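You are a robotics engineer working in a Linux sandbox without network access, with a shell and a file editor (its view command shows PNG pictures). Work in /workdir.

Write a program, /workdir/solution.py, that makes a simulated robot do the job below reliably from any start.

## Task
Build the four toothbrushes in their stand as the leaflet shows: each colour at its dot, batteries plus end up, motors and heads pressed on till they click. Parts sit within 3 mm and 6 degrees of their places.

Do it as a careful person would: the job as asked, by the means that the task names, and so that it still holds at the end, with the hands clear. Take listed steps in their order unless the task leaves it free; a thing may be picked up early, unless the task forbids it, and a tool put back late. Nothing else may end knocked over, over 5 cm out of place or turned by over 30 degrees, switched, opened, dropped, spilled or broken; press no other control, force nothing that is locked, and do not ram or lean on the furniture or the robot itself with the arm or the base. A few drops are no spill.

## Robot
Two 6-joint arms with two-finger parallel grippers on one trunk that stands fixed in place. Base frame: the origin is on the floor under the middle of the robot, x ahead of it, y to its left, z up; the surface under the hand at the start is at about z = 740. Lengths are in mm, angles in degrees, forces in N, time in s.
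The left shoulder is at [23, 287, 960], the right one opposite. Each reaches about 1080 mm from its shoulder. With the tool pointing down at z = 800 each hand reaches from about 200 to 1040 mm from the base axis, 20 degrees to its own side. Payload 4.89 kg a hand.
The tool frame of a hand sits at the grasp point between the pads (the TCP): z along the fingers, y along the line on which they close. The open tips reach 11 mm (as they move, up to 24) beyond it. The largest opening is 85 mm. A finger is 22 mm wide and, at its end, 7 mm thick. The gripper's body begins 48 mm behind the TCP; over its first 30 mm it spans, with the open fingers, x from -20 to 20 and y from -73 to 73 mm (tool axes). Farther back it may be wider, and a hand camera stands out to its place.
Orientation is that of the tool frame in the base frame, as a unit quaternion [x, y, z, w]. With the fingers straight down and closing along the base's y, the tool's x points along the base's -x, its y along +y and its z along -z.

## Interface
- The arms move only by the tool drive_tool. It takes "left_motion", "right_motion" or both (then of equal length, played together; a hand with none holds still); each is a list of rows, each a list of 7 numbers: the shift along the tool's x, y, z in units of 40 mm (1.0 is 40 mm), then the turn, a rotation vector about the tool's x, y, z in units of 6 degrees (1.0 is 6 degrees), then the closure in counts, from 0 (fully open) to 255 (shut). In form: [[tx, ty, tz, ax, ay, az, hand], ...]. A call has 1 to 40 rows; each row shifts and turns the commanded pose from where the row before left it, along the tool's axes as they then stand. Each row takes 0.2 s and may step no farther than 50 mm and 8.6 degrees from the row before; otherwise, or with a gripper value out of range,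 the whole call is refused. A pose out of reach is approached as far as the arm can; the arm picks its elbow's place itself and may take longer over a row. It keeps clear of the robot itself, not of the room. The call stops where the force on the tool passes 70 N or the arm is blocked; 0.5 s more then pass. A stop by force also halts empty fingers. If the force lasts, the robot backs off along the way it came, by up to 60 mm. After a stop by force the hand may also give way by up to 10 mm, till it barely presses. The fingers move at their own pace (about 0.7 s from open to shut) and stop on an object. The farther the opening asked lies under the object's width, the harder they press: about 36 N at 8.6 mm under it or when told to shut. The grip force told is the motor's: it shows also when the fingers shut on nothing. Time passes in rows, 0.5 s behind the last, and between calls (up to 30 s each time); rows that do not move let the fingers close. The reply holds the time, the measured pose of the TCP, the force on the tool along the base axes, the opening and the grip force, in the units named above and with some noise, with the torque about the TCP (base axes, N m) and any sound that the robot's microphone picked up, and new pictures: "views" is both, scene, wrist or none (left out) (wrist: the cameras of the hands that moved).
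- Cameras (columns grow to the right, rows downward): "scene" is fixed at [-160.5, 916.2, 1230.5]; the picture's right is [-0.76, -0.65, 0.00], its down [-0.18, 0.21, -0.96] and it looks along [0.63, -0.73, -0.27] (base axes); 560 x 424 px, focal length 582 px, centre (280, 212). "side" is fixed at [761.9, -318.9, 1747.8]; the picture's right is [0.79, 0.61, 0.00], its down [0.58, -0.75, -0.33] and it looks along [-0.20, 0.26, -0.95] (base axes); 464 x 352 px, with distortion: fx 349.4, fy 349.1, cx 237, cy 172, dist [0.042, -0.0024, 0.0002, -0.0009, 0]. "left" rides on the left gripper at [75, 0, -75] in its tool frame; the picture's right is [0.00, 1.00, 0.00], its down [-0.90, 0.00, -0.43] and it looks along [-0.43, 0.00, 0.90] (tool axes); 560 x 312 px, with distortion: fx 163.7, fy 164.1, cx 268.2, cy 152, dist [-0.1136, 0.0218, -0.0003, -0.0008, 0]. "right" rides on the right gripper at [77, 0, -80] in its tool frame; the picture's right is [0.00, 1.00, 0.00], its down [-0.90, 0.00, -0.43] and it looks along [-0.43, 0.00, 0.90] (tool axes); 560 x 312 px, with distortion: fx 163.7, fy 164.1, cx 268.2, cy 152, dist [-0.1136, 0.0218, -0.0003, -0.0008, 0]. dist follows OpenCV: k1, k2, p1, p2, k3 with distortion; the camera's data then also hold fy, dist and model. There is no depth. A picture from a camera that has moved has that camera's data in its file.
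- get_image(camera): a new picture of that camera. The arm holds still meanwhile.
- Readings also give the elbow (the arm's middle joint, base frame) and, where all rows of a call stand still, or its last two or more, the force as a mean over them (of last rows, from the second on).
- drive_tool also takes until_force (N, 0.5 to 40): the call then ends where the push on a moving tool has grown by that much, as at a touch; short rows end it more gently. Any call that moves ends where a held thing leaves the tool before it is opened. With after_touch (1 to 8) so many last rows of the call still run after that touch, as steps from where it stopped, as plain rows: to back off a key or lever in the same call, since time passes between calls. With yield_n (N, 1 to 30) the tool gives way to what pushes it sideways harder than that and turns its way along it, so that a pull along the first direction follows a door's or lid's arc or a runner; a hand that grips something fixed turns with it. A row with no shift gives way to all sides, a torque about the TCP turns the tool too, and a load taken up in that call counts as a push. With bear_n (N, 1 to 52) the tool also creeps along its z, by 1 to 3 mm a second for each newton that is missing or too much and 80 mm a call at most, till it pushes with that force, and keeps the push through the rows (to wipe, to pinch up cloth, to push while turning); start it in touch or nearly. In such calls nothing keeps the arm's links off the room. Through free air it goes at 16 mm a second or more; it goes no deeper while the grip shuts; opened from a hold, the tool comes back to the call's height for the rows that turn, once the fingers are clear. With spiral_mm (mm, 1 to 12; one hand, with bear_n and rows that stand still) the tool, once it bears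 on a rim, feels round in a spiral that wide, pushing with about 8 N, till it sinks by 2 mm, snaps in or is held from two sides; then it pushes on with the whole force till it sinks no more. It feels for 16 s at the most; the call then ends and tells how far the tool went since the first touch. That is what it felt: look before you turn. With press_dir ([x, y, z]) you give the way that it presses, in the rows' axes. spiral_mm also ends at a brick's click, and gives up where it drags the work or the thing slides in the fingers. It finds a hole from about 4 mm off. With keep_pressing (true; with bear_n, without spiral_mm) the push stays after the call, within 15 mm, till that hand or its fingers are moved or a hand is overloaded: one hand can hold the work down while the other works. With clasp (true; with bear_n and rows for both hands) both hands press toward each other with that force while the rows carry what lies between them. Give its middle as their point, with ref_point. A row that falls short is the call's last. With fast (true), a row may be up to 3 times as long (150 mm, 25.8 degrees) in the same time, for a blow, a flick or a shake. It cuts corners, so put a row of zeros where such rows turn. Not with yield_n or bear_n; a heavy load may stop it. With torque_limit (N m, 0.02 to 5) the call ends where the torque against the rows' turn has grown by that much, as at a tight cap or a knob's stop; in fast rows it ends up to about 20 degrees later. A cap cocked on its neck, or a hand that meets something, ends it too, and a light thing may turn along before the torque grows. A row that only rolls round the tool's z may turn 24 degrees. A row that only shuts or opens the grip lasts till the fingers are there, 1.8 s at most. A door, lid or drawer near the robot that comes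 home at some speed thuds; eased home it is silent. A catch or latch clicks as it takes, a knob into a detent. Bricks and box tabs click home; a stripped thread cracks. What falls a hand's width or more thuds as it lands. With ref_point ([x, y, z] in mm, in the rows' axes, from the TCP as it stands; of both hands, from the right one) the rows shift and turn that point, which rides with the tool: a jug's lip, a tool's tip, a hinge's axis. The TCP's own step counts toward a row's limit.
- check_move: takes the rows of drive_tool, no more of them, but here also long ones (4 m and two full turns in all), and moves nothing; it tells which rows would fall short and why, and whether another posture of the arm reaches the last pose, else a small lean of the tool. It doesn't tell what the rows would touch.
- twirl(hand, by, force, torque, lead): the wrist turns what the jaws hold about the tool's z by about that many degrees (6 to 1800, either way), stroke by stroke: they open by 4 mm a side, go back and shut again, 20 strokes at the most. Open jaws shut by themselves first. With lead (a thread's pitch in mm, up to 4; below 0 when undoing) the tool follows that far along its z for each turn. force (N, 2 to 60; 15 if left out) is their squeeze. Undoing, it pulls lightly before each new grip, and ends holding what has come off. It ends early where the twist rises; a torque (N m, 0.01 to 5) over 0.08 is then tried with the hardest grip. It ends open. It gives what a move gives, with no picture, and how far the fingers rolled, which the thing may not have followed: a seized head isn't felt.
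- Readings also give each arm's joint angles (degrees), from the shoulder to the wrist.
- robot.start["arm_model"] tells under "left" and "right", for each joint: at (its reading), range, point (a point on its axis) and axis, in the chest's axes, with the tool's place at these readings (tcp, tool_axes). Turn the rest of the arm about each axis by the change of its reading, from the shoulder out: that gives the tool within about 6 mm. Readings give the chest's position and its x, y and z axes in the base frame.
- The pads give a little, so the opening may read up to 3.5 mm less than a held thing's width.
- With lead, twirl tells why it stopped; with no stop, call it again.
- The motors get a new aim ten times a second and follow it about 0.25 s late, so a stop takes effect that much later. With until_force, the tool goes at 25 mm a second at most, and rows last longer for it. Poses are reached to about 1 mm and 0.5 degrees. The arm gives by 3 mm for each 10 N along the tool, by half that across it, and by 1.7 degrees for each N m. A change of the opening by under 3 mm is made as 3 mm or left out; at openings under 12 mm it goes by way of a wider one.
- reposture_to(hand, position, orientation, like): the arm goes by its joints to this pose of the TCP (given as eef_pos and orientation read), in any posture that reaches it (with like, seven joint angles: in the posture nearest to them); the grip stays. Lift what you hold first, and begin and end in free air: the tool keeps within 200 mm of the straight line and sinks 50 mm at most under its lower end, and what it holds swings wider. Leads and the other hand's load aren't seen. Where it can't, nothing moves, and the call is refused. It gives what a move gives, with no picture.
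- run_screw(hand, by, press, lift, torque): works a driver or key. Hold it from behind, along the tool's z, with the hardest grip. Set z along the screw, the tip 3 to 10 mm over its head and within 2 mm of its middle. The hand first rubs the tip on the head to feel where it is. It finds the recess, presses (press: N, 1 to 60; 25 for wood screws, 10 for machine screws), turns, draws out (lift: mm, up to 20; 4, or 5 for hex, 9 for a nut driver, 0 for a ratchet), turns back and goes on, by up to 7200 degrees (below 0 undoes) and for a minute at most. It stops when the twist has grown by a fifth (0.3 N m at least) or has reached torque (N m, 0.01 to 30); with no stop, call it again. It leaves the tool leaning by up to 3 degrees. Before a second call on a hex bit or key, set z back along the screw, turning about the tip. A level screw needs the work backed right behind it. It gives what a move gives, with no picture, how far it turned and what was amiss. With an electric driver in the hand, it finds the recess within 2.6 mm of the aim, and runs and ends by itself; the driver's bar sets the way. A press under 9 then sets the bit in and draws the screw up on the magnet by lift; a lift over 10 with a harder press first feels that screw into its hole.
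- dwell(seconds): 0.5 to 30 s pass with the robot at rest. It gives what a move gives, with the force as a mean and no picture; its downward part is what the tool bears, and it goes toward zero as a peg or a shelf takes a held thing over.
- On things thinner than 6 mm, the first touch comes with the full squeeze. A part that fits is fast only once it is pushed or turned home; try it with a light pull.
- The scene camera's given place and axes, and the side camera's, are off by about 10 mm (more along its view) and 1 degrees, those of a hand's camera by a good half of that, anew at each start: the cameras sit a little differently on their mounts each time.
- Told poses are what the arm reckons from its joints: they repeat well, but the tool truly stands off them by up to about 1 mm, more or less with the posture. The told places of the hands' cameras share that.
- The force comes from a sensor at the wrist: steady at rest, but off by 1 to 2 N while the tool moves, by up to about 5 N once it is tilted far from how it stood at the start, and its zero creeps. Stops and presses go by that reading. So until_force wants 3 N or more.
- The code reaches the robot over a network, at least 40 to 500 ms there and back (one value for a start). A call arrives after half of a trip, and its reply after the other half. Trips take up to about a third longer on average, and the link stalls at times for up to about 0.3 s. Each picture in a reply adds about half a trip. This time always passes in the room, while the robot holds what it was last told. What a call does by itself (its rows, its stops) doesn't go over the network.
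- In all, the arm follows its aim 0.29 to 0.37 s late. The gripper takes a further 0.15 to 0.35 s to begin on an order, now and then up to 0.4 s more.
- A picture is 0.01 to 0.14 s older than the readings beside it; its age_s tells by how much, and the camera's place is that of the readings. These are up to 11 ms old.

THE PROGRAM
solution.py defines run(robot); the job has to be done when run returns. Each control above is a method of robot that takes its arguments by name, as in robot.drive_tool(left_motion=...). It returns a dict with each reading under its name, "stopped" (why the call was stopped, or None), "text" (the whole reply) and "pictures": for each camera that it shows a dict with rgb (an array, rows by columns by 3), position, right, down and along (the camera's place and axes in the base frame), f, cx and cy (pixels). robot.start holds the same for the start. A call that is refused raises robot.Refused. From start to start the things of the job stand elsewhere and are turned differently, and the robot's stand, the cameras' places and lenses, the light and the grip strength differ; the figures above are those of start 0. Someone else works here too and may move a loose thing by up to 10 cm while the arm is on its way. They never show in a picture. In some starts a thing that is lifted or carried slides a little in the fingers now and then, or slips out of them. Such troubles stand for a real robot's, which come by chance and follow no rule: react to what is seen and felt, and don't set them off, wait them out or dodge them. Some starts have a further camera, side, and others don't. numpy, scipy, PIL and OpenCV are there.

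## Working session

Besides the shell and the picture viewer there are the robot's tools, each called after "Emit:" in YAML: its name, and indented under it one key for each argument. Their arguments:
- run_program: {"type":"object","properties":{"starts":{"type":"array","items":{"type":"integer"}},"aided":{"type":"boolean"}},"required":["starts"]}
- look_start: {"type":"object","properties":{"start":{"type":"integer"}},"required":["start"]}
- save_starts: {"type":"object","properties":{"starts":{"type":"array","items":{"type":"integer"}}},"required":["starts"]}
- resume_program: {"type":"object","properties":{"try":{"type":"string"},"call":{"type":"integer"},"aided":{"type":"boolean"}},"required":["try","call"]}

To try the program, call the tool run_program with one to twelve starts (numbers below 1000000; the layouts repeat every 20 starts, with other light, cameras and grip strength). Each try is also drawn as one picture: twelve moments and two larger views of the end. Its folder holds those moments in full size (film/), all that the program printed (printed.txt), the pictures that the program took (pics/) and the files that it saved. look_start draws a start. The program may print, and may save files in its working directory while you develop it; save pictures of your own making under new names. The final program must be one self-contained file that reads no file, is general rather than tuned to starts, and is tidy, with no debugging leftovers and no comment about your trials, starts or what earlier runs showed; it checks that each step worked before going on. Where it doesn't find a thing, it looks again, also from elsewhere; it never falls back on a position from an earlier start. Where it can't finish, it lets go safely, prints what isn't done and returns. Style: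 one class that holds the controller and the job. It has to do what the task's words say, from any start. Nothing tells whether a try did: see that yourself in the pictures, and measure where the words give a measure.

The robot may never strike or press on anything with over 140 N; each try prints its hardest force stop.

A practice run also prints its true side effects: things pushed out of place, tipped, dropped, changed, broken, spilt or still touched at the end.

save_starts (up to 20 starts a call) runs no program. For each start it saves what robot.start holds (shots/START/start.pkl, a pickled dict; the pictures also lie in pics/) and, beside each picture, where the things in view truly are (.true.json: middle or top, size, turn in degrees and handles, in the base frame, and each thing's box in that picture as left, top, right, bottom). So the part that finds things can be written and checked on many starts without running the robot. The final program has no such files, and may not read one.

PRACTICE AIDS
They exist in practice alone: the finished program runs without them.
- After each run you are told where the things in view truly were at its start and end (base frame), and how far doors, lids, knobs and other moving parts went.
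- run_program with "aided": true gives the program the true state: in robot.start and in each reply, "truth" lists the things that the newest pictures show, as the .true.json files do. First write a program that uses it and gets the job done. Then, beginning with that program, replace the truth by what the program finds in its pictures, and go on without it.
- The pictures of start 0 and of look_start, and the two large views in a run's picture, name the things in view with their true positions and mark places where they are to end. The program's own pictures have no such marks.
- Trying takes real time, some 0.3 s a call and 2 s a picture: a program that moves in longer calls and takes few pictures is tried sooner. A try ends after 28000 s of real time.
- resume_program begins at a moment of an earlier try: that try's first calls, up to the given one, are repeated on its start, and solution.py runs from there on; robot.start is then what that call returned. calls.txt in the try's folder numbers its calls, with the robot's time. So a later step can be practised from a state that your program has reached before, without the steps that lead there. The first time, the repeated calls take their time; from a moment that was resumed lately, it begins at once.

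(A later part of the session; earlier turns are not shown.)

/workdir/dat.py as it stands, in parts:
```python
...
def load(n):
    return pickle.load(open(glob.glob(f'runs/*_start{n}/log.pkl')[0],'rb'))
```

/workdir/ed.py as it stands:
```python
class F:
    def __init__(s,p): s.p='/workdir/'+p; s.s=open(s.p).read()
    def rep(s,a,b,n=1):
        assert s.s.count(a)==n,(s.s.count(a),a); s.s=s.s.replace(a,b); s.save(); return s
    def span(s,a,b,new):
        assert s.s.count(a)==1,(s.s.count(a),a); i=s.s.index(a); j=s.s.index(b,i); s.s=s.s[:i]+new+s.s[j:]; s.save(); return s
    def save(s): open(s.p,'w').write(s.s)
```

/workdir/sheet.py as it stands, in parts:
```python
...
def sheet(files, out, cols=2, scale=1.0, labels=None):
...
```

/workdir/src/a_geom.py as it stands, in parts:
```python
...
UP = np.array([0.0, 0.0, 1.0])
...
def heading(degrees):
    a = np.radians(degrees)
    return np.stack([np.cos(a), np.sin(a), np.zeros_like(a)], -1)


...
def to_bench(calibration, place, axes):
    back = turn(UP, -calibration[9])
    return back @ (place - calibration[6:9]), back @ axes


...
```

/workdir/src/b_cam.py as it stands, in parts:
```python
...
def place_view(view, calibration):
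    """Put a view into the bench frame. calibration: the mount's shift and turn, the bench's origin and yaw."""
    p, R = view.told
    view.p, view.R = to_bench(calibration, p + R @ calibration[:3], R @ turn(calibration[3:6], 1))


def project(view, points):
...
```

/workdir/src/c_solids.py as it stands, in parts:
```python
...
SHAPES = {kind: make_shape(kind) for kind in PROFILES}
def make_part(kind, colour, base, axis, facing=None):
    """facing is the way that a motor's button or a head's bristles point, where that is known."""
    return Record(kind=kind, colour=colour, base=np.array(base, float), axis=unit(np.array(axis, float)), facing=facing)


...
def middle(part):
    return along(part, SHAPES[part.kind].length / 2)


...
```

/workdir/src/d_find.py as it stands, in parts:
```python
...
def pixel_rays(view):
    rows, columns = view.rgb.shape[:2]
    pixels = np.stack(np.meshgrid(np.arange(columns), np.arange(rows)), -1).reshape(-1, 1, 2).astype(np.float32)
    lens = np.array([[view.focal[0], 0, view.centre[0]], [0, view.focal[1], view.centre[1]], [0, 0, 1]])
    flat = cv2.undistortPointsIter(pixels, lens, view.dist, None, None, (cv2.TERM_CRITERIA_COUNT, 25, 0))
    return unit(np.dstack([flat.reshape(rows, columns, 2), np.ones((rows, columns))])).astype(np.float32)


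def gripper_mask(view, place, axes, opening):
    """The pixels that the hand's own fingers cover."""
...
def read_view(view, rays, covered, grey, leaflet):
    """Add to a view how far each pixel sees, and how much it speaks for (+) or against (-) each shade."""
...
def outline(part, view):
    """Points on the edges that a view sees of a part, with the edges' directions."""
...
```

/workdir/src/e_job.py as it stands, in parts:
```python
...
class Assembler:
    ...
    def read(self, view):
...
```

Emit:
run_program:
  starts: [200,201,206,210]
  aided: true

```text
start 200: the program ran to its end; ended at 1828 s after 855 calls; force stops 0; side effects: none; picture: runs/013_start200/film.png
truly, at the start (base frame, mm): toothbrush barrel middle [793.0, 332.0, 777.0], turned -97.0 degrees; toothbrush battery middle [597.0, 168.0, 777.0], turned 175.0 degrees; toothbrush barrel middle [744.0, 321.0, 789.0], turned -111.0 degrees; toothbrush battery middle [495.0, -2.0, 777.0], turned -163.0 degrees; toothbrush barrel middle [753.0, 249.0, 789.0], turned 158.0 degrees; toothbrush battery middle [664.0, 373.0, 765.0], turned 137.0 degrees; toothbrush barrel middle [811.0, 64.0, 752.0], turned 89.0 degrees; toothbrush battery middle [491.0, 66.0, 777.0], turned 94.0 degrees; red banded motor middle [744.0, -225.0, 766.0], turned -5.0 degrees; brush head middle [559.0, -305.0, 790.0], turned -90.0 degrees; yellow banded motor middle [651.0, -392.0, 752.0], turned 90.0 degrees; brush head middle [559.0, -155.0, 790.0], turned -90.0 degrees; green banded motor middle [754.0, -160.0, 764.0], turned 113.0 degrees; brush head middle [559.0, -255.0, 790.0], turned -90.0 degrees; blue banded motor middle [629.0, -241.0, 764.0], turned -8.0 degrees; brush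 head middle [559.0, -205.0, 790.0], turned -90.0 degrees
truly, at the end (base frame, mm): toothbrush barrel middle [670.0, 101.0, 797.0], turned -98.0 degrees; toothbrush battery middle [670.0, -19.0, 799.0], turned -176.0 degrees; toothbrush barrel middle [670.0, 40.0, 797.0], turned -110.0 degrees; toothbrush battery middle [670.0, 40.0, 799.0], turned -136.0 degrees; toothbrush barrel middle [670.0, -20.0, 797.0], turned 157.0 degrees; toothbrush battery middle [664.0, 373.0, 765.0], turned 137.0 degrees; toothbrush barrel middle [550.0, -69.0, 764.0], turned 120.0 degrees; toothbrush battery middle [669.0, 101.0, 799.0], turned 120.0 degrees; red banded motor middle [670.0, 101.0, 864.0], turned -89.0 degrees; brush head middle [670.0, 102.0, 918.0], turned 163.0 degrees; yellow banded motor middle [670.0, 40.0, 864.0], turned -91.0 degrees; brush head middle [671.0, 40.0, 918.0], turned 89.0 degrees; green banded motor middle [670.0, -20.0, 864.0], turned -90.0 degrees; brush head middle [668.0, -20.0, 918.0], turned -89.0 degrees; blue banded motor middle [629.0, -241.0, 764.0], turned -8.0 degrees; brush head middle [559.0, -205.0, 790.0], turned -90.0 degrees
Setback: the fingers missed the red head.
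Setback: the fingers missed the yellow head.
Setback: the fingers missed the green head.
Setback: the fingers missed the green head.
Not fitted: blue barrel, blue battery, blue motor, blue head.
calls 855 pics 223 sim 1828 real 2150 cpu 166 mem 230

start 201: the program ran to its end; ended at 1955 s after 908 calls; force stops 0; side effects: none; picture: runs/013_start201/film.png
truly, at the start (base frame, mm): toothbrush barrel middle [836.0, 135.0, 777.0], turned 167.0 degrees; toothbrush battery middle [574.0, 305.0, 777.0], turned 121.0 degrees; toothbrush barrel middle [866.0, 328.0, 752.0], turned 88.0 degrees; toothbrush battery middle [533.0, 179.0, 777.0], turned 91.0 degrees; toothbrush barrel middle [783.0, 216.0, 789.0], turned 164.0 degrees; toothbrush battery middle [478.0, 90.0, 747.0], turned -88.0 degrees; toothbrush barrel middle [677.0, 338.0, 789.0], turned 82.0 degrees; toothbrush battery middle [538.0, 367.0, 777.0], turned -161.0 degrees; red banded motor middle [695.0, -117.0, 764.0], turned -6.0 degrees; brush head middle [609.0, -205.0, 790.0], turned -90.0 degrees; yellow banded motor middle [743.0, -248.0, 760.0], turned -146.0 degrees; brush head middle [609.0, -55.0, 790.0], turned -90.0 degrees; green banded motor middle [653.0, -46.0, 764.0], turned 117.0 degrees; brush head middle [609.0, -155.0, 790.0], turned -90.0 degrees; blue banded motor middle [843.0, -151.0, 753.0], turned 75.0 degrees; brush head middle [609.0, -105.0, 790.0], turned -90.0 degrees
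truly, at the end (base frame, mm): toothbrush barrel middle [719.0, 199.0, 797.0], turned -180.0 degrees; toothbrush battery middle [720.0, 81.0, 799.0], turned 115.0 degrees; toothbrush barrel middle [720.0, 141.0, 797.0], turned 172.0 degrees; toothbrush battery middle [719.0, 141.0, 799.0], turned 102.0 degrees; toothbrush barrel middle [720.0, 80.0, 797.0], turned 164.0 degrees; toothbrush battery middle [720.0, 199.0, 799.0], turned -179.0 degrees; toothbrush barrel middle [719.0, 21.0, 797.0], turned 84.0 degrees; toothbrush battery middle [719.0, 21.0, 799.0], turned -178.0 degrees; red banded motor middle [719.0, 199.0, 864.0], turned -92.0 degrees; brush head middle [718.0, 199.0, 918.0], turned -89.0 degrees; yellow banded motor middle [600.0, 111.0, 788.0], turned -12.0 degrees; brush head middle [609.0, -55.0, 790.0], turned -90.0 degrees; green banded motor middle [720.0, 80.0, 864.0], turned -88.0 degrees; brush head middle [718.0, 80.0, 918.0], turned -90.0 degrees; blue banded motor middle [719.0, 21.0, 864.0], turned -88.0 degrees; brush head middle [717.0, 21.0, 918.0], turned -92.0 degrees
Not fitted: yellow motor, yellow head.
calls 908 pics 226 sim 1955 real 2239 cpu 82 mem 220

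start 206: the program ran to its end; ended at 1093 s after 630 calls; force stops 0; side effects: none; picture: runs/013_start206/film.png
truly, at the start (base frame, mm): toothbrush barrel middle [704.0, 3.0, 789.0], turned 162.0 degrees; toothbrush battery middle [480.0, 321.0, 765.0], turned 167.0 degrees; toothbrush barrel middle [734.0, 213.0, 777.0], turned 115.0 degrees; toothbrush battery middle [485.0, 82.0, 777.0], turned 127.0 degrees; toothbrush barrel middle [698.0, 152.0, 789.0], turned 167.0 degrees; toothbrush battery middle [457.0, -159.0, 777.0], turned 148.0 degrees; toothbrush barrel middle [704.0, 53.0, 789.0], turned 25.0 degrees; toothbrush battery middle [479.0, 356.0, 765.0], turned 167.0 degrees; red banded motor middle [707.0, -239.0, 764.0], turned 113.0 degrees; brush head middle [509.0, -355.0, 790.0], turned -90.0 degrees; yellow banded motor middle [739.0, -361.0, 753.0], turned -13.0 degrees; brush head middle [509.0, -205.0, 790.0], turned -90.0 degrees; green banded motor middle [646.0, -205.0, 794.0], turned -90.0 degrees; brush head middle [509.0, -305.0, 790.0], turned -90.0 degrees; blue banded motor middle [714.0, -322.0, 764.0], turned 159.0 degrees; brush head middle [509.0, -255.0, 790.0], turned -90.0 degrees
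truly, at the end (base frame, mm): toothbrush barrel middle [620.0, 50.0, 797.0], turned -168.0 degrees; toothbrush battery middle [620.0, -71.0, 799.0], turned -156.0 degrees; toothbrush barrel middle [619.0, -10.0, 797.0], turned 102.0 degrees; toothbrush battery middle [620.0, 49.0, 799.0], turned 149.0 degrees; toothbrush barrel middle [620.0, -71.0, 797.0], turned -178.0 degrees; toothbrush battery middle [620.0, -10.0, 799.0], turned -176.0 degrees; toothbrush barrel middle [619.0, -131.0, 797.0], turned 69.0 degrees; toothbrush battery middle [619.0, -131.0, 799.0], turned 154.0 degrees; red banded motor middle [620.0, 50.0, 864.0], turned -90.0 degrees; brush head middle [618.0, 49.0, 918.0], turned -88.0 degrees; yellow banded motor middle [619.0, -10.0, 864.0], turned -93.0 degrees; brush head middle [617.0, -10.0, 918.0], turned -89.0 degrees; green banded motor middle [620.0, -71.0, 864.0], turned -91.0 degrees; brush head middle [618.0, -71.0, 918.0], turned -89.0 degrees; blue banded motor middle [619.0, -131.0, 864.0], turned -88.0 degrees; brush head middle [617.0, -131.0, 918.0], turned -90.0 degrees
Setback: the fingers missed the yellow head.
All four toothbrushes are built.
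calls 630 pics 154 sim 1093 real 1292 cpu 47 mem 230

start 210: the program ran to its end; ended at 2341 s after 1123 calls; force stops 0; side effects: none; picture: runs/013_start210/film.png
truly, at the start (base frame, mm): toothbrush barrel middle [789.0, 28.0, 777.0], turned 162.0 degrees; toothbrush battery middle [563.0, 80.0, 777.0], turned -133.0 degrees; toothbrush barrel middle [763.0, 121.0, 789.0], turned -23.0 degrees; toothbrush battery middle [590.0, 146.0, 777.0], turned 107.0 degrees; toothbrush barrel middle [752.0, 186.0, 789.0], turned 9.0 degrees; toothbrush battery middle [476.0, 63.0, 777.0], turned 52.0 degrees; toothbrush barrel middle [647.0, 132.0, 789.0], turned 150.0 degrees; toothbrush battery middle [574.0, -55.0, 777.0], turned 177.0 degrees; red banded motor middle [738.0, -239.0, 764.0], turned 56.0 degrees; brush head middle [559.0, -355.0, 790.0], turned -90.0 degrees; yellow banded motor middle [726.0, -408.0, 752.0], turned -180.0 degrees; brush head middle [559.0, -205.0, 790.0], turned -90.0 degrees; green banded motor middle [696.0, -205.0, 794.0], turned -90.0 degrees; brush head middle [559.0, -305.0, 790.0], turned -90.0 degrees; blue banded motor middle [667.0, -274.0, 764.0], turned 83.0 degrees; brush head middle [559.0, -255.0, 790.0], turned -90.0 degrees
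truly, at the end (base frame, mm): toothbrush barrel middle [670.0, 49.0, 797.0], turned 133.0 degrees; toothbrush battery middle [670.0, -10.0, 799.0], turned -115.0 degrees; toothbrush barrel middle [669.0, -11.0, 797.0], turned -179.0 degrees; toothbrush battery middle [668.0, -71.0, 799.0], turned 108.0 degrees; toothbrush barrel middle [669.0, -71.0, 797.0], turned 24.0 degrees; toothbrush battery middle [670.0, -131.0, 799.0], turned 23.0 degrees; toothbrush barrel middle [670.0, -131.0, 797.0], turned 164.0 degrees; toothbrush battery middle [670.0, 50.0, 799.0], turned -151.0 degrees; red banded motor middle [670.0, 49.0, 864.0], turned -91.0 degrees; brush head middle [559.0, -355.0, 790.0], turned -90.0 degrees; yellow banded motor middle [669.0, -11.0, 864.0], turned -91.0 degrees; brush head middle [668.0, -11.0, 918.0], turned -89.0 degrees; green banded motor middle [669.0, -71.0, 864.0], turned -92.0 degrees; brush head middle [667.0, -70.0, 918.0], turned -93.0 degrees; blue banded motor middle [670.0, -131.0, 864.0], turned -92.0 degrees; brush head middle [668.0, -131.0, 918.0], turned -90.0 degrees
Setback: the right arm finds no way there.
Setback: the right arm finds no way there.
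Setback: the right arm finds no way there.
Setback: the right arm finds no way there.
Setback: the red motor is not where it was.
Setback: the red motor is not to be found.
Setback: the red motor is not to be found.
Setback: the red motor is not to be found.
Setback: the red motor is not to be found.
Setback: the red motor is not to be found.
Setback: the red motor is not to be found.
Setback: the red motor is not to be found.
Setback: the red motor is not to be found.
Setback: the fingers missed the green head.
Not fitted: red motor, red head.
calls 1123 pics 346 sim 2341 real 2642 cpu 107 mem 230
```

```bash
cd /workdir && cat runs/013_start206/log.txt | cut -c1-190 | sed -n '1,75p'
```

```text
[64 t94 r96] cal ['(-5.5,8.3,6.3,0.1,-0.1,0.2,618.5,-40.1,752.4,0.1)', '(-5.8,-3.1,10.5,-0.3,0.0,-0.0,618.8,-40.8,752.3,-0.0)'] leaflet (200.7,20.5,10.0) ['red', 'yellow', 'green', 'blue']
[64 t94 r96]    barrel/red bar:r m(85.1,43.0,37.5) t180.0 a-33
[64 t94 r96]    barrel/yellow bar:y m(114.7,253.0,25.5) t0.0
[64 t94 r96]    barrel/green bar:g m(79.3,192.1,37.5) t0.0
[64 t94 r96]    barrel/blue bar:b m(85.1,92.9,37.5) t0.0
[64 t94 r96]    head/red hea:r m(-107.8,-314.5,37.7) t0.0
[64 t94 r96]    head/yellow hea:y m(-108.0,-164.6,37.7) t0.0
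[64 t94 r96]    head/green hea:g m(-107.9,-264.7,37.7) t0.0
[64 t94 r96]    head/blue hea:b m(-108.0,-214.6,37.7) t0.0
[64 t94 r96]    motor/red mot:r m(88.3,-198.8,12.0) t89.4 a25
[64 t94 r96]    motor/yellow mot:y m(119.5,-320.8,1.9) t85.1 a-157
[64 t94 r96]    motor/green mot:g m(27.0,-164.6,42.5) t0.0
[64 t94 r96]    motor/blue mot:b m(95.5,-282.5,11.9) t89.2 a-109
[64 t94 r96]    battery/red bat:b m(-133.9,122.1,24.5) t0.0
[64 t94 r96]    battery/yellow bat:b m(-161.9,-118.8,24.5) t0.0
[64 t94 r96]    battery/green bat:b m(-138.6,361.2,12.5) t0.0
[64 t94 r96]    battery/blue bat:b m(-139.6,395.9,12.5) t0.0
[64 t94 r96] == advance barrel/yellow
[70 t121 r114]   locate True d(0.2,-0.3,-0.0) met0.88 like0.47 (np.float32(1.8396679), None) 
[70 t121 r114]  examined barrel/yellow left [68, 70] bar:y m(114.9,252.7,25.5) t0.0  | true d(1.2,0.1,-0.9) t0 yaw115.0
[70 t121 r114]  plan left m-0.0 slant0 roll-0 down0 open39 gap18.0 {'yaw': 0.0, 'cost': 0.0}
[72 t126 r118]   guarded False F(-0.1,0.3,0.2) w39.0 tcp(114.7,253.4,103.0)
[73 t126 r118]   last look d(-0.3,0.2,-0.0) met0.87 like0.49  | true d(1.2,0.1,-0.9) t0 yaw115.0
[74 t130 r120]   guarded False F(-0.2,0.6,0.6) w39.0 tcp(114.7,253.3,57.8)
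[75 t131 r122]   grip 0 F(-0.2,0.5,1.0) w23.7 tcp(114.7,253.3,57.8)
[79 t137 r129]   load False bar:y m(-0.0,30.8,122.4) t0.4  | true d(0.6,0.3,0.2) t0 yaw100.0
[80 t138 r131]   steer (0.03,0.00,-0.30)
[81 t139 r132]   steer (0.23,-0.00,-0.80)
[82 t140 r133]   steer (0.23,-0.10,-0.50)
[83 t141 r134]   steer (-0.01,1.10,-0.70)
[84 t143 r136]   guarded False F(0.0,0.4,0.2) w23.7 foot(0.23,30.80,27.00) t0.4
[85 t146 r140]   guarded True F(0.1,0.4,0.7) w23.7 foot(-0.47,30.90,7.90) t0.4
[86 t147 r142]   grip 31 F(-0.2,0.5,0.1) w32.3 tcp(-0.8,31.0,77.7)
[91 t155 r148]   locate True d(-0.1,-0.5,0.1) met0.95 like0.77 (np.float32(1.8820801), None) 
[91 t155 r148]  examined barrel/yellow left [89, 91] bar:y m(-0.8,30.4,45.5) t0.0  | true d(0.3,-0.3,-0.9) t0 yaw100.0
[91 t155 r149] == advance barrel/green
[95 t162 r154]   locate True d(-0.2,-0.3,0.0) met0.85 like0.70 (np.float32(2.009717), None) 
[95 t162 r154]  examined barrel/green left [93, 95] bar:g m(79.3,191.6,37.5) t0.0  | true d(0.7,0.3,-0.9) t0 yaw167.0
[95 t162 r154]  plan left m-0.0 slant0 roll-0 down0 open39 gap43.4 {'yaw': 0.0, 'cost': 0.0}
[97 t168 r159]   guarded False F(-0.3,-0.1,-0.1) w39.0 tcp(79.3,192.5,115.2)
[98 t168 r159]   last look d(0.1,0.3,-0.1) met0.76 like0.63  | true d(0.7,0.3,-0.9) t0 yaw167.0
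[99 t171 r162]   guarded False F(-0.1,0.0,0.5) w39.0 tcp(79.6,192.6,69.7)
[100 t173 r164]   grip 0 F(-0.1,0.0,0.3) w22.7 tcp(79.6,192.5,69.6)
[104 t178 r171]   load False bar:g m(0.5,-28.5,121.8) t0.0  | true d(-0.1,-0.4,-0.2) t1 yaw-178.0
[105 t179 r173]   steer (0.43,0.60,-0.60)
[106 t180 r175]   steer (0.33,-0.40,-0.70)
[107 t181 r176]   steer (-0.57,0.80,-0.10)
[108 t182 r177]   steer (0.73,0.80,-0.80)
[109 t184 r181]   guarded False F(-0.4,0.6,0.2) w22.7 foot(0.73,-29.40,27.50) t0.0
[110 t187 r186]   guarded True F(-0.1,0.4,1.3) w22.7 foot(0.47,-29.50,8.00) t0.1
[111 t188 r188]   grip 31 F(-0.1,0.2,0.4) w32.0 tcp(0.4,-29.5,77.6)
[112 t190 r189]   off aim F(0.2,0.2,-0.6) w32.0 tcp(0.4,-29.5,122.8)
[116 t196 r195]   locate True d(-0.3,-0.5,-0.0) met0.91 like0.66 (np.float32(2.1282616), None) 
[116 t196 r195]  examined barrel/green left [114, 116] bar:g m(0.1,-30.0,45.5) t0.0  | true d(0.3,0.1,-0.9) t0 yaw-178.0
[116 t196 r197] == advance barrel/blue
[120 t205 r204]   locate True d(-0.0,1.1,0.0) met0.89 like0.75 (np.float32(1.8737597), None) 
[120 t205 r204]  examined barrel/blue left [118, 120] bar:b m(85.2,92.7,37.5) t0.0  | true d(0.5,0.2,-0.9) t0 yaw25.0
[120 t205 r204]  plan left m-0.0 slant0 roll-0 down0 open39 gap12.6 {'yaw': 0.0, 'cost': 0.0}
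[122 t210 r209]   guarded False F(0.1,-0.1,-0.2) w39.0 tcp(85.6,92.9,114.2)
[123 t210 r209]   last look d(0.1,0.5,-0.1) met0.81 like0.32  | true d(0.5,0.2,-0.9) t0 yaw25.0
[124 t214 r211]   guarded False F(0.0,0.1,0.5) w39.0 tcp(85.6,93.2,69.5)
[125 t215 r214]   grip 0 F(-0.3,0.4,0.7) w23.0 tcp(85.6,93.2,69.5)
[129 t221 r223]   load False bar:b m(0.2,-90.3,122.2) t0.2  | true d(0.1,-0.6,-0.6) t1 yaw69.0
[130 t222 r225]   steer (0.28,0.92,-0.80)
[131 t223 r226]   steer (-0.03,-0.38,-0.80)
[132 t224 r228]   steer (-0.03,-0.28,0.00)
[133 t225 r229]   steer (0.17,-0.18,-0.80)
[134 t227 r232]   guarded False F(0.5,0.3,0.4) w23.0 foot(0.07,-89.88,27.20) t0.2
[135 t230 r237]   guarded True F(-0.4,0.1,1.1) w23.0 foot(0.37,-90.08,8.10) t0.2
[136 t231 r239]   grip 31 F(-0.4,0.1,0.2) w32.0 tcp(0.4,-89.8,77.5)
[141 t239 r246]   locate True d(-0.9,-0.5,-0.1) met0.88 like0.71 (np.float32(1.9121192), None) 
[141 t239 r246]  examined barrel/blue left [139, 141] bar:b m(-0.5,-90.4,45.5) t0.0  | true d(0.7,-0.5,-0.9) t0 yaw70.0
[141 t239 r247] == advance barrel/red
[145 t246 r253]   locate True d(-0.4,-0.2,-0.0) met0.86 like0.79 (np.float32(1.8988086), None) 
[145 t246 r253]  examined barrel/red left [143, 145] bar:r m(84.9,42.8,37.5) t0.0  | true d(0.7,0.1,-0.9) t0 yaw162.0
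```

```bash
cd /workdir && grep -n "barrel/blue" -A12 runs/013_start200/log.txt | grep -v steer | cut -c1-200 | head -70
```

```text
4:[63 t109 r108]    barrel/blue bar:b m(142.2,54.5,-0.1) t89.8 a179
5-[63 t109 r108]    head/red hea:r m(-108.2,-314.6,37.7) t0.0
6-[63 t109 r108]    head/yellow hea:y m(-108.0,-164.5,37.7) t0.0
7-[63 t109 r108]    head/green hea:g m(-108.2,-264.7,37.7) t0.0
8-[63 t109 r108]    head/blue hea:b m(-108.3,-214.8,37.8) t0.0
9-[63 t109 r108]    motor/red mot:r m(74.3,-234.4,14.2) t84.6 a175
10-[63 t109 r108]    motor/green mot:g m(85.0,-170.1,12.0) t89.0 a-159
11-[63 t109 r108]    motor/blue mot:b m(-40.2,-250.5,11.9) t89.6 a79
12-[63 t109 r108]    battery/red bat:b m(-174.0,-11.5,24.5) t0.0
13-[63 t109 r108]    battery/yellow bat:b m(-72.1,158.2,24.5) t0.0
14-[63 t109 r108]    battery/green bat:b m(-178.1,56.3,24.5) t0.0
15-[63 t109 r108]    battery/blue bat:b m(-4.6,363.2,12.5) t0.0
16:[63 t109 r121] == advance barrel/blue
17-[69 t152 r150]   locate True d(0.4,-0.4,0.7) met0.85 like0.90 (None, None) more
18-[71 t156 r153]   locate True d(-1.6,0.1,-0.1) met0.78 like0.87 (None, None) more
19-[73 t159 r155]   locate True d(-0.0,-0.0,-0.0) met0.79 like0.88 (None, None) more
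20:[73 t159 r155]  examined barrel/blue left [67, 69, 71, 73] bar:b m(141.1,54.2,0.5) t91.0 a179  | true d(1.1,-0.7,-0.7) t91 yaw89.0
21-[73 t159 r155]  plan left m-1.2 slant52 roll-0 down39 open39 gap5.5 {'upright': True, 'spot': '(-80,40,0)', 'yaw': -30.0, 'cost': 0.0}
22-[75 t169 r163]   guarded False F(2.4,-0.8,2.0) w40.0 tcp(132.5,54.3,64.0)
23-[76 t169 r163]   last look d(1.5,-0.2,-0.0) met0.90 like0.92  | true d(1.1,-0.7,-0.7) t91 yaw89.0
24-[77 t173 r165]   guarded False F(2.1,-0.9,2.3) w40.0 tcp(132.0,54.2,18.7)
25-[78 t174 r167]   grip 0 F(2.4,-0.6,2.0) w23.9 tcp(132.1,54.2,18.7)
26-[82 t183 r178]   load False bar:b m(-79.5,39.4,123.8) t0.0  | true d(1.6,-0.7,-1.0) t179 yaw-120.0
27-[83 t188 r183]   guarded False F(2.7,0.6,0.3) w23.9 foot(-79.27,39.93,8.90) t0.0
28-[84 t190 r186]   guarded True F(2.7,0.9,0.3) w23.9 foot(-78.57,39.73,1.60) t0.0
29-[85 t192 r188]   grip 35 F(2.7,0.9,0.5) w36.1 tcp(-94.4,48.9,47.7)
30:[86 t193 r189] == advance barrel/blue
31-[89 t204 r197]   off aim F(-1.0,-0.5,0.9) w85.1 tcp(-80.3,40.3,112.2)
32-[93 t210 r203]   locate True d(1.6,-1.6,-1.6) met0.80 like0.92 (None, np.float32(0.12121093)) 
33:[93 t210 r203]  examined barrel/blue right [91, 93] bar:b m(-77.0,38.1,37.5) t180.0 a129  | true d(-0.1,0.7,-0.7) t180 yaw-120.0
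34-[93 t210 r213]  plan right m-4.0 slant135 roll0 down45 open39 gap7.4 {'upright': False, 'spot': '(-120,-80,0)', 'yaw': 30.0, 'cost': 0.6}
35-[95 t224 r222]   guarded False F(0.6,-0.8,1.0) w39.6 tcp(-84.1,23.3,89.9)
36-[96 t224 r223]   last look d(-0.5,-0.6,0.1) met0.86 like0.87  | true d(-0.1,0.7,-0.7) t180 yaw-120.0
37-[97 t228 r225]   guarded False F(1.0,-1.8,1.3) w39.6 tcp(-85.7,23.0,44.5)
38-[98 t230 r227]   grip 0 F(0.7,-1.5,1.8) w22.8 tcp(-85.9,23.0,44.3)
39-[102 t236 r237]   load False bar:b m(-119.4,-80.7,96.6) t90.3 a-150  | true d(-0.7,-0.5,0.3) t90 yaw-167.0
40-[103 t241 r243]   guarded False F(0.8,2.2,-0.8) w22.8 foot(-86.67,-61.67,20.08) t90.3
41-[104 t243 r247]   guarded True F(1.2,1.7,0.7) w22.8 foot(-86.34,-61.83,12.17) t90.3
42-[105 t244 r249]   grip 35 F(1.1,1.7,0.1) w36.1 tcp(-113.0,-77.2,29.5)
43:[106 t246 r257] == advance barrel/blue
44-[111 t260 r269]   locate True d(-3.1,2.8,0.4) met0.95 like0.93 (None, None) more
45-[113 t264 r273]   locate True d(-0.2,-0.0,-0.2) met0.94 like0.94 (None, None) more
46-[115 t268 r278]   locate True d(-0.1,0.0,0.0) met0.90 like0.92 (None, None) more
47:[115 t268 r278]  examined barrel/blue right [109, 111, 113, 115] bar:b m(-122.2,-77.8,12.1) t90.7 a-150  | true d(1.1,0.7,-0.3) t91 yaw122.0
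48-[115 t268 r278]  plan right m-0.5 slant52 roll0 down39 open39 gap5.1 {'upright': True, 'spot': '(-80,-40,0)', 'yaw': 0.0, 'cost': 0.0}
49-[117 t273 r282]   guarded False F(0.0,-1.1,0.8) w40.0 tcp(-129.9,-83.4,75.4)
50-[118 t273 r283]   last look d(-0.1,-0.1,-0.3) met0.94 like0.90  | true d(1.1,0.7,-0.3) t91 yaw122.0
51-[119 t277 r285]   guarded False F(0.0,-1.2,1.4) w40.0 tcp(-130.1,-82.3,29.6)
52-[120 t278 r287]   grip 0 F(0.6,-1.3,1.6) w23.9 tcp(-130.1,-82.3,29.6)
53-[124 t285 r297]   load False bar:b m(-80.1,-40.3,122.3) t0.4  | true d(-1.0,0.1,-0.5) t1 yaw18.0
54-[125 t290 r302]   guarded False F(2.7,1.8,0.1) w23.9 foot(-80.02,-40.16,7.25) t0.4
55-[126 t292 r306]   guarded True F(1.6,2.2,0.9) w23.9 foot(-79.82,-40.06,0.55) t0.4
56-[127 t293 r308]   grip 35 F(1.9,2.2,0.5) w36.1 tcp(-62.3,-40.3,46.9)
57:[128 t295 r309] == advance barrel/blue
58-[133 t304 r318]   locate True d(-0.7,0.8,-0.5) met0.75 like0.84 (None, np.float32(1.1264942)) 
59:[133 t304 r318]  examined barrel/blue right [131, 133] bar:b m(-80.6,-39.5,37.5) t180.0 a-7  | true d(-0.6,0.3,-0.7) t0 yaw18.0
60-[133 t304 r325]  plan right m-3.9 slant135 roll-0 down45 open39 gap11.9 {'upright': False, 'spot': '(-120,-80,0)', 'yaw': 30.0, 'cost': 0.5}
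61-[135 t317 r334]   guarded False F(-0.2,-0.9,1.3) w40.0 tcp(-95.2,-48.6,90.2)
62-[136 t317 r335]   last look d(0.3,0.3,0.2) met0.69 like0.78  | true d(-0.6,0.3,-0.7) t0 yaw18.0
63-[137 t321 r338]   guarded False F(-0.1,-1.3,0.8) w40.0 tcp(-94.9,-48.1,43.7)
64-[138 t322 r340]   grip 0 F(-0.1,-1.6,1.1) w23.9 tcp(-94.9,-48.1,43.8)
65-[142 t329 r350]   load False bar:b m(-120.2,-80.6,96.3) t90.2 a-150  | true d(0.1,-0.6,-0.5) t90 yaw-59.0
66-[143 t333 r357]   guarded False F(0.6,2.1,-0.2) w23.9 foot(-87.96,-61.82,19.92) t90.3
67-[144 t336 r360]   guarded True F(0.8,2.1,-0.4) w23.9 foot(-87.71,-61.93,11.84) t90.1
68-[145 t337 r363]   grip 35 F(1.2,2.3,-0.5) w35.6 tcp(-114.6,-77.6,28.5)
69:[146 t339 r370] == advance barrel/blue
70-[151 t353 r382]   locate True d(0.0,-0.2,0.5) met0.82 like0.99 (None, None) more
71-[153 t357 r386]   locate True d(-0.1,-0.1,-0.2) met0.81 like0.98 (None, None) more
72-[155 t360 r389]   locate True d(0.0,0.0,0.2) met0.83 like0.98 (None, None) more
73:[155 t360 r389]  examined barrel/blue right [149, 151, 153, 155] bar:b m(-120.2,-81.1,12.2) t89.0 a-150  | true d(0.0,-0.1,-0.4) t90 yaw-60.0
```

```bash
cd /workdir && cat > rv.py <<'E'
# views of a dev run
import time,glob,sys,pickle
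exec(''.join(open(f).read() for f in sorted(glob.glob('/workdir/src/[a-e]_*.py'))))
from sheet import sheet
_cache={}
def index(run):
    run=glob.glob(f'/workdir/runs/*{run}')[-1] if not run.startswith('/') else run
    if run not in _cache:
        f=open(run+'/views.pkl','rb'); D={}
        while True:
            try: d=pickle.load(f)
            except EOFError: break
            d['run']=run; D[d['n']]=d
        _cache[run]=D
    return _cache[run]
_m={}
def view(run,n):
    D=index(run); d=D[n]
    bgr=cv2.imdecode(np.frombuffer(d['png'],np.uint8),1) if d['png'] else cv2.imread(f"{d['run']}/pics/{n:03d}_{d['hand']}.png")
    last=[x for x in D.values() if x['hand']==d['hand']][-1]
    v=Record(rgb=np.ascontiguousarray(bgr[...,::-1]),told=d['told'],focal=d['focal'],centre=d['centre'],dist=d['dist'],d=d,n=n,opening=d['opening'])
    place_view(v,last['cal']); v.tool=to_bench(last['cal'],*d['tool']); k=(d['run'],d['hand'])
    if k not in _m: _m[k]=pixel_rays(v)
    if k+(d['opening'],) not in _m: _m[k+(d['opening'],)]=gripper_mask(v,*v.tool,d['opening'])
    read_view(v,_m[k],_m[k+(d['opening'],)],last['grey'],list(D.values())[-1]['leaflet']); v.cal=last['cal']
    return v
def truth_of(v,part):
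    T=[t for t in v.d['truth'] or [] if part.kind in t['name']]
    if not T: return None
    c=[to_bench(v.cal,np.array(t['centre'],float),np.eye(3))[0] for t in T]; k=int(np.argmin([np.linalg.norm(x-middle(part)) for x in c]))
    return dict(T[k],at=c[k]) if np.linalg.norm(c[k]-middle(part))<25 else None
def crop(v,centre=None,size=90,scale=2,parts=()):
    im=cv2.resize(v.rgb[...,::-1],None,fx=scale,fy=scale,interpolation=cv2.INTER_CUBIC)
    for p in parts:
        for u in project(v,outline(p,v)[0]): cv2.circle(im,tuple(np.round((u+.5)*scale-.5).astype(int).tolist()),0,(255,0,255),-1)
    if centre is None: return im
    u=(project(v,np.array(centre,float))+.5)*scale
    return cv2.getRectSubPix(im,(size*scale,size*scale),(float(round(u[0]))-.5,float(round(u[1]))-.5))
def exams(run):
    import re
    D=index(run); out=[]
    for l in open(list(D.values())[0]['run']+'/log.txt'):
        m=re.search(r'examined (\w+)/(\w+) (\w+) \[([\d, ]+)\] \S+ m\(([-\d.,]+)\) t([\d.]+)(?: a(-?\d+))?',l)
        if m:
            t=np.radians(float(m[6])); ax=np.sin(t)*heading(float(m[7] or 0))+np.cos(t)*UP; mid=np.array(eval(m[5]))
            out.append(Record(key=(m[1],m[2]),ns=eval('['+m[4]+']'),part=make_part(m[1],'black' if m[1]=='battery' else m[2],mid-ax*SHAPES[m[1]].length/2,ax),line=l))
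    return out
E
cat sheet.py | head -20; cat > t1.py <<'E'
from rv import *
ims=[];lab=[]
for run in ('013_start200','013_start201'):
  E=[e for e in exams(run) if e.key[0]=='barrel' and (e.key[1]=='blue' and run[-1]=='0' or e.key[1]=='yellow' and run[-1]=='1')]
  for e in E[:4]:
    for n in e.ns:
        v=view(run,n); ims.append(crop(v,middle(e.part),100,2)); t=truth_of(v,e.part); lab.append(f"{n} t{t['tilt']} y{t['yaw']}" if t else str(n))
sheet(ims[:24],'v/a.png',8,1,lab[:24])
E
python3 t1.py
```

```text
import sys, cv2, numpy as np
def sheet(files, out, cols=2, scale=1.0, labels=None):
    ims=[cv2.imread(f) if isinstance(f,str) else f for f in files]
    ims=[cv2.resize(i,None,fx=scale,fy=scale,interpolation=cv2.INTER_CUBIC) for i in ims]
    h=max(i.shape[0] for i in ims); w=max(i.shape[1] for i in ims)
    rows=(len(ims)+cols-1)//cols
    S=np.zeros((rows*h,cols*w,3),np.uint8)
    for k,i in enumerate(ims):
        r,c=divmod(k,cols); S[r*h:r*h+i.shape[0],c*w:c*w+i.shape[1]]=i
        lab=labels[k] if labels else (files[k][-22:] if isinstance(files[k],str) else str(k))
        cv2.putText(S,lab,(c*w+3,r*h+14),cv2.FONT_HERSHEY_SIMPLEX,0.45,(0,255,255),1)
    cv2.imwrite(out,S)
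if __name__=='__main__':
    sheet(sys.argv[4:],sys.argv[1],int(sys.argv[2]),float(sys.argv[3]))[ WARN:0@0.855] global loadsave.cpp:275 findDecoder imread_('/workdir/runs/013_start200/pics/067_left.png'): can't open/read file: check file path/integrity
Traceback (most recent call last):
  File "/workdir/t1.py", line 7, in <module>
    v=view(run,n); ims.append(crop(v,middle(e.part),100,2)); t=truth_of(v,e.part); lab.append(f"{n} t{t['tilt']} y{t['yaw']}" if t else str(n))
  File "/workdir/rv.py", line 21, in view
    v=Record(rgb=np.ascontiguousarray(bgr[...,::-1]),told=d['told'],focal=d['focal'],centre=d['centre'],dist=d['dist'],d=d,n=n,opening=d['opening'])
                                      ~~~^^^^^^^^^^
TypeError: 'NoneType' object is not subscriptable
```

View /workdir/v/a.png

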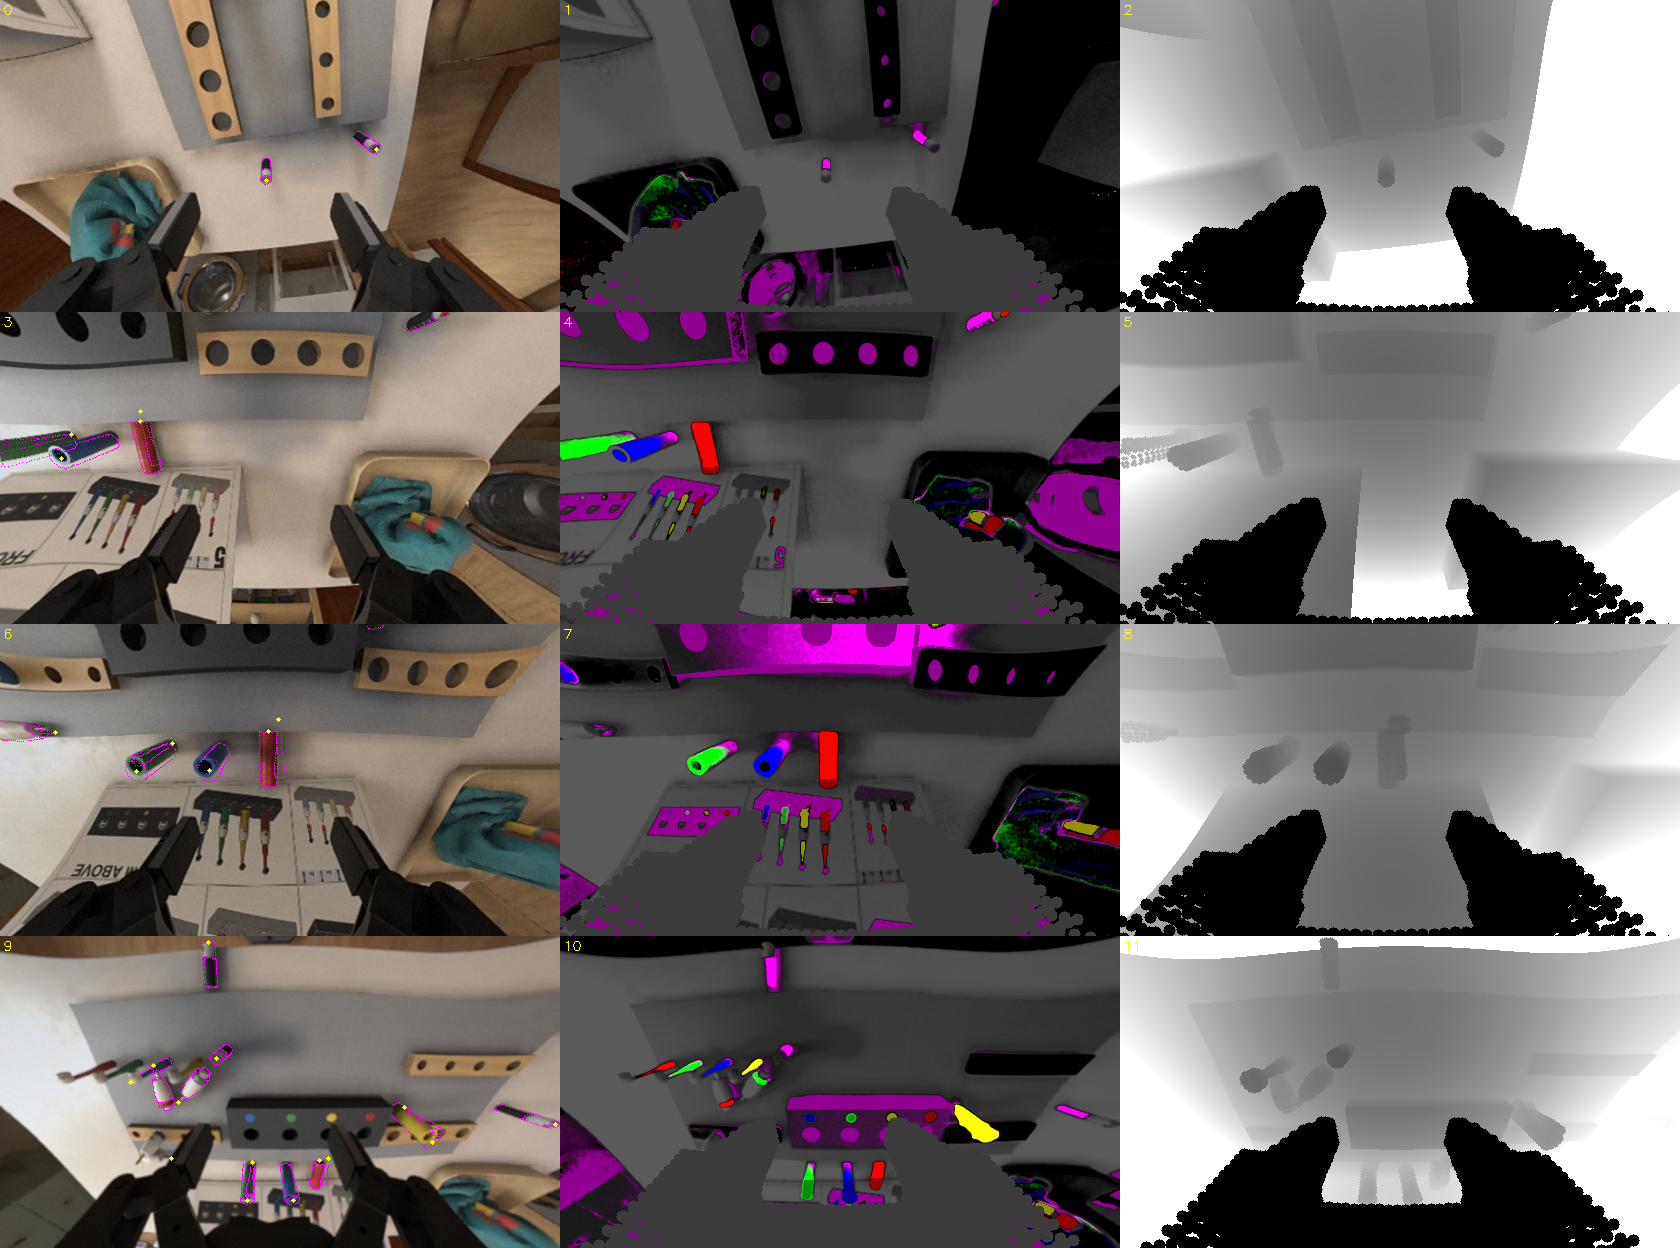

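```bash
cd /workdir && ls runs/013_start200/pics | grep png | tr '\n' ' ' | cut -c1-900; echo; ls runs/013_start200/pics | wc -l; ls runs/013_start200 | tr '\n' ' ' | cut -c1-400; du -sh runs/013_start200; df -h /workdir | tail -1; sed -n '64,70p' runs/013_start200/calls.txt
```

```text
000_left.png 000_right.png 000_scene.png 000_side.png 004_left.png 006_left.png 009_left.png 011_left.png 014_left.png 016_left.png 019_left.png 021_left.png 024_left.png 026_left.png 029_left.png 031_left.png 034_left.png 036_left.png 039_left.png 044_right.png 046_right.png 049_right.png 051_right.png 054_right.png 056_right.png 059_right.png 061_right.png 064_right.png 066_right.png 069_right.png 071_right.png 074_right.png 076_right.png 079_right.png 085_left.png 087_left.png 090_left.png 092_left.png 096_left.png 103_left.png 114_right.png 117_right.png 121_right.png 128_right.png 136_right.png 138_right.png 140_right.png 143_right.png 146_right.png 153_right.png 160_right.png 163_right.png 166_right.png 173_right.png 181_right.png 183_right.png 186_right.png 188_right.png 191_right.png 198_right.png 205_right.png 207_right.png 211_right.png 217_right.png 225_right.png 227_right.png

454
calls.txt film film.png log.txt pics printed.txt solution.py state_106.pkl state_128.pkl state_146.pkl state_168.pkl state_186.pkl state_208.pkl state_226.pkl state_248.pkl state_267.pkl state_289.pkl state_307.pkl state_329.pkl state_347.pkl state_377.pkl state_402.pkl state_464.pkl state_489.pkl state_514.pkl state_539.pkl state_558.pkl state_588.pkl state_608.pkl state_63.pkl state_630.pkl stat
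58M	runs/013_start200
/dev/vda        252G  2.8G   79G   4% /
64 139.8 s drive_tool
65 142.7 s drive_tool
66 147.6 s drive_tool
67 147.8 s get_image
68 152.1 s drive_tool
69 152.4 s get_image
70 156.2 s drive_tool
```

```bash
cd /workdir && python3 - <<'E'
from ed import F
F('rv.py').rep("        _cache[run]=D\n","        fs=sorted((f for f in glob.glob(run+'/pics/*.png') if not f.split('/')[-1].startswith('000_')),key=lambda f:int(f.split('/')[-1].split('_')[0]))[-len(D):]\n        for d,f in zip(D.values(),fs): d['file']=f; assert d['hand'] in f\n        _cache[run]=D\n").rep("""cv2.imread(f"{d['run']}/pics/{n:03d}_{d['hand']}.png")""","cv2.imread(d['file'])")
E
python3 t1.py
```

```text
(no output)
```

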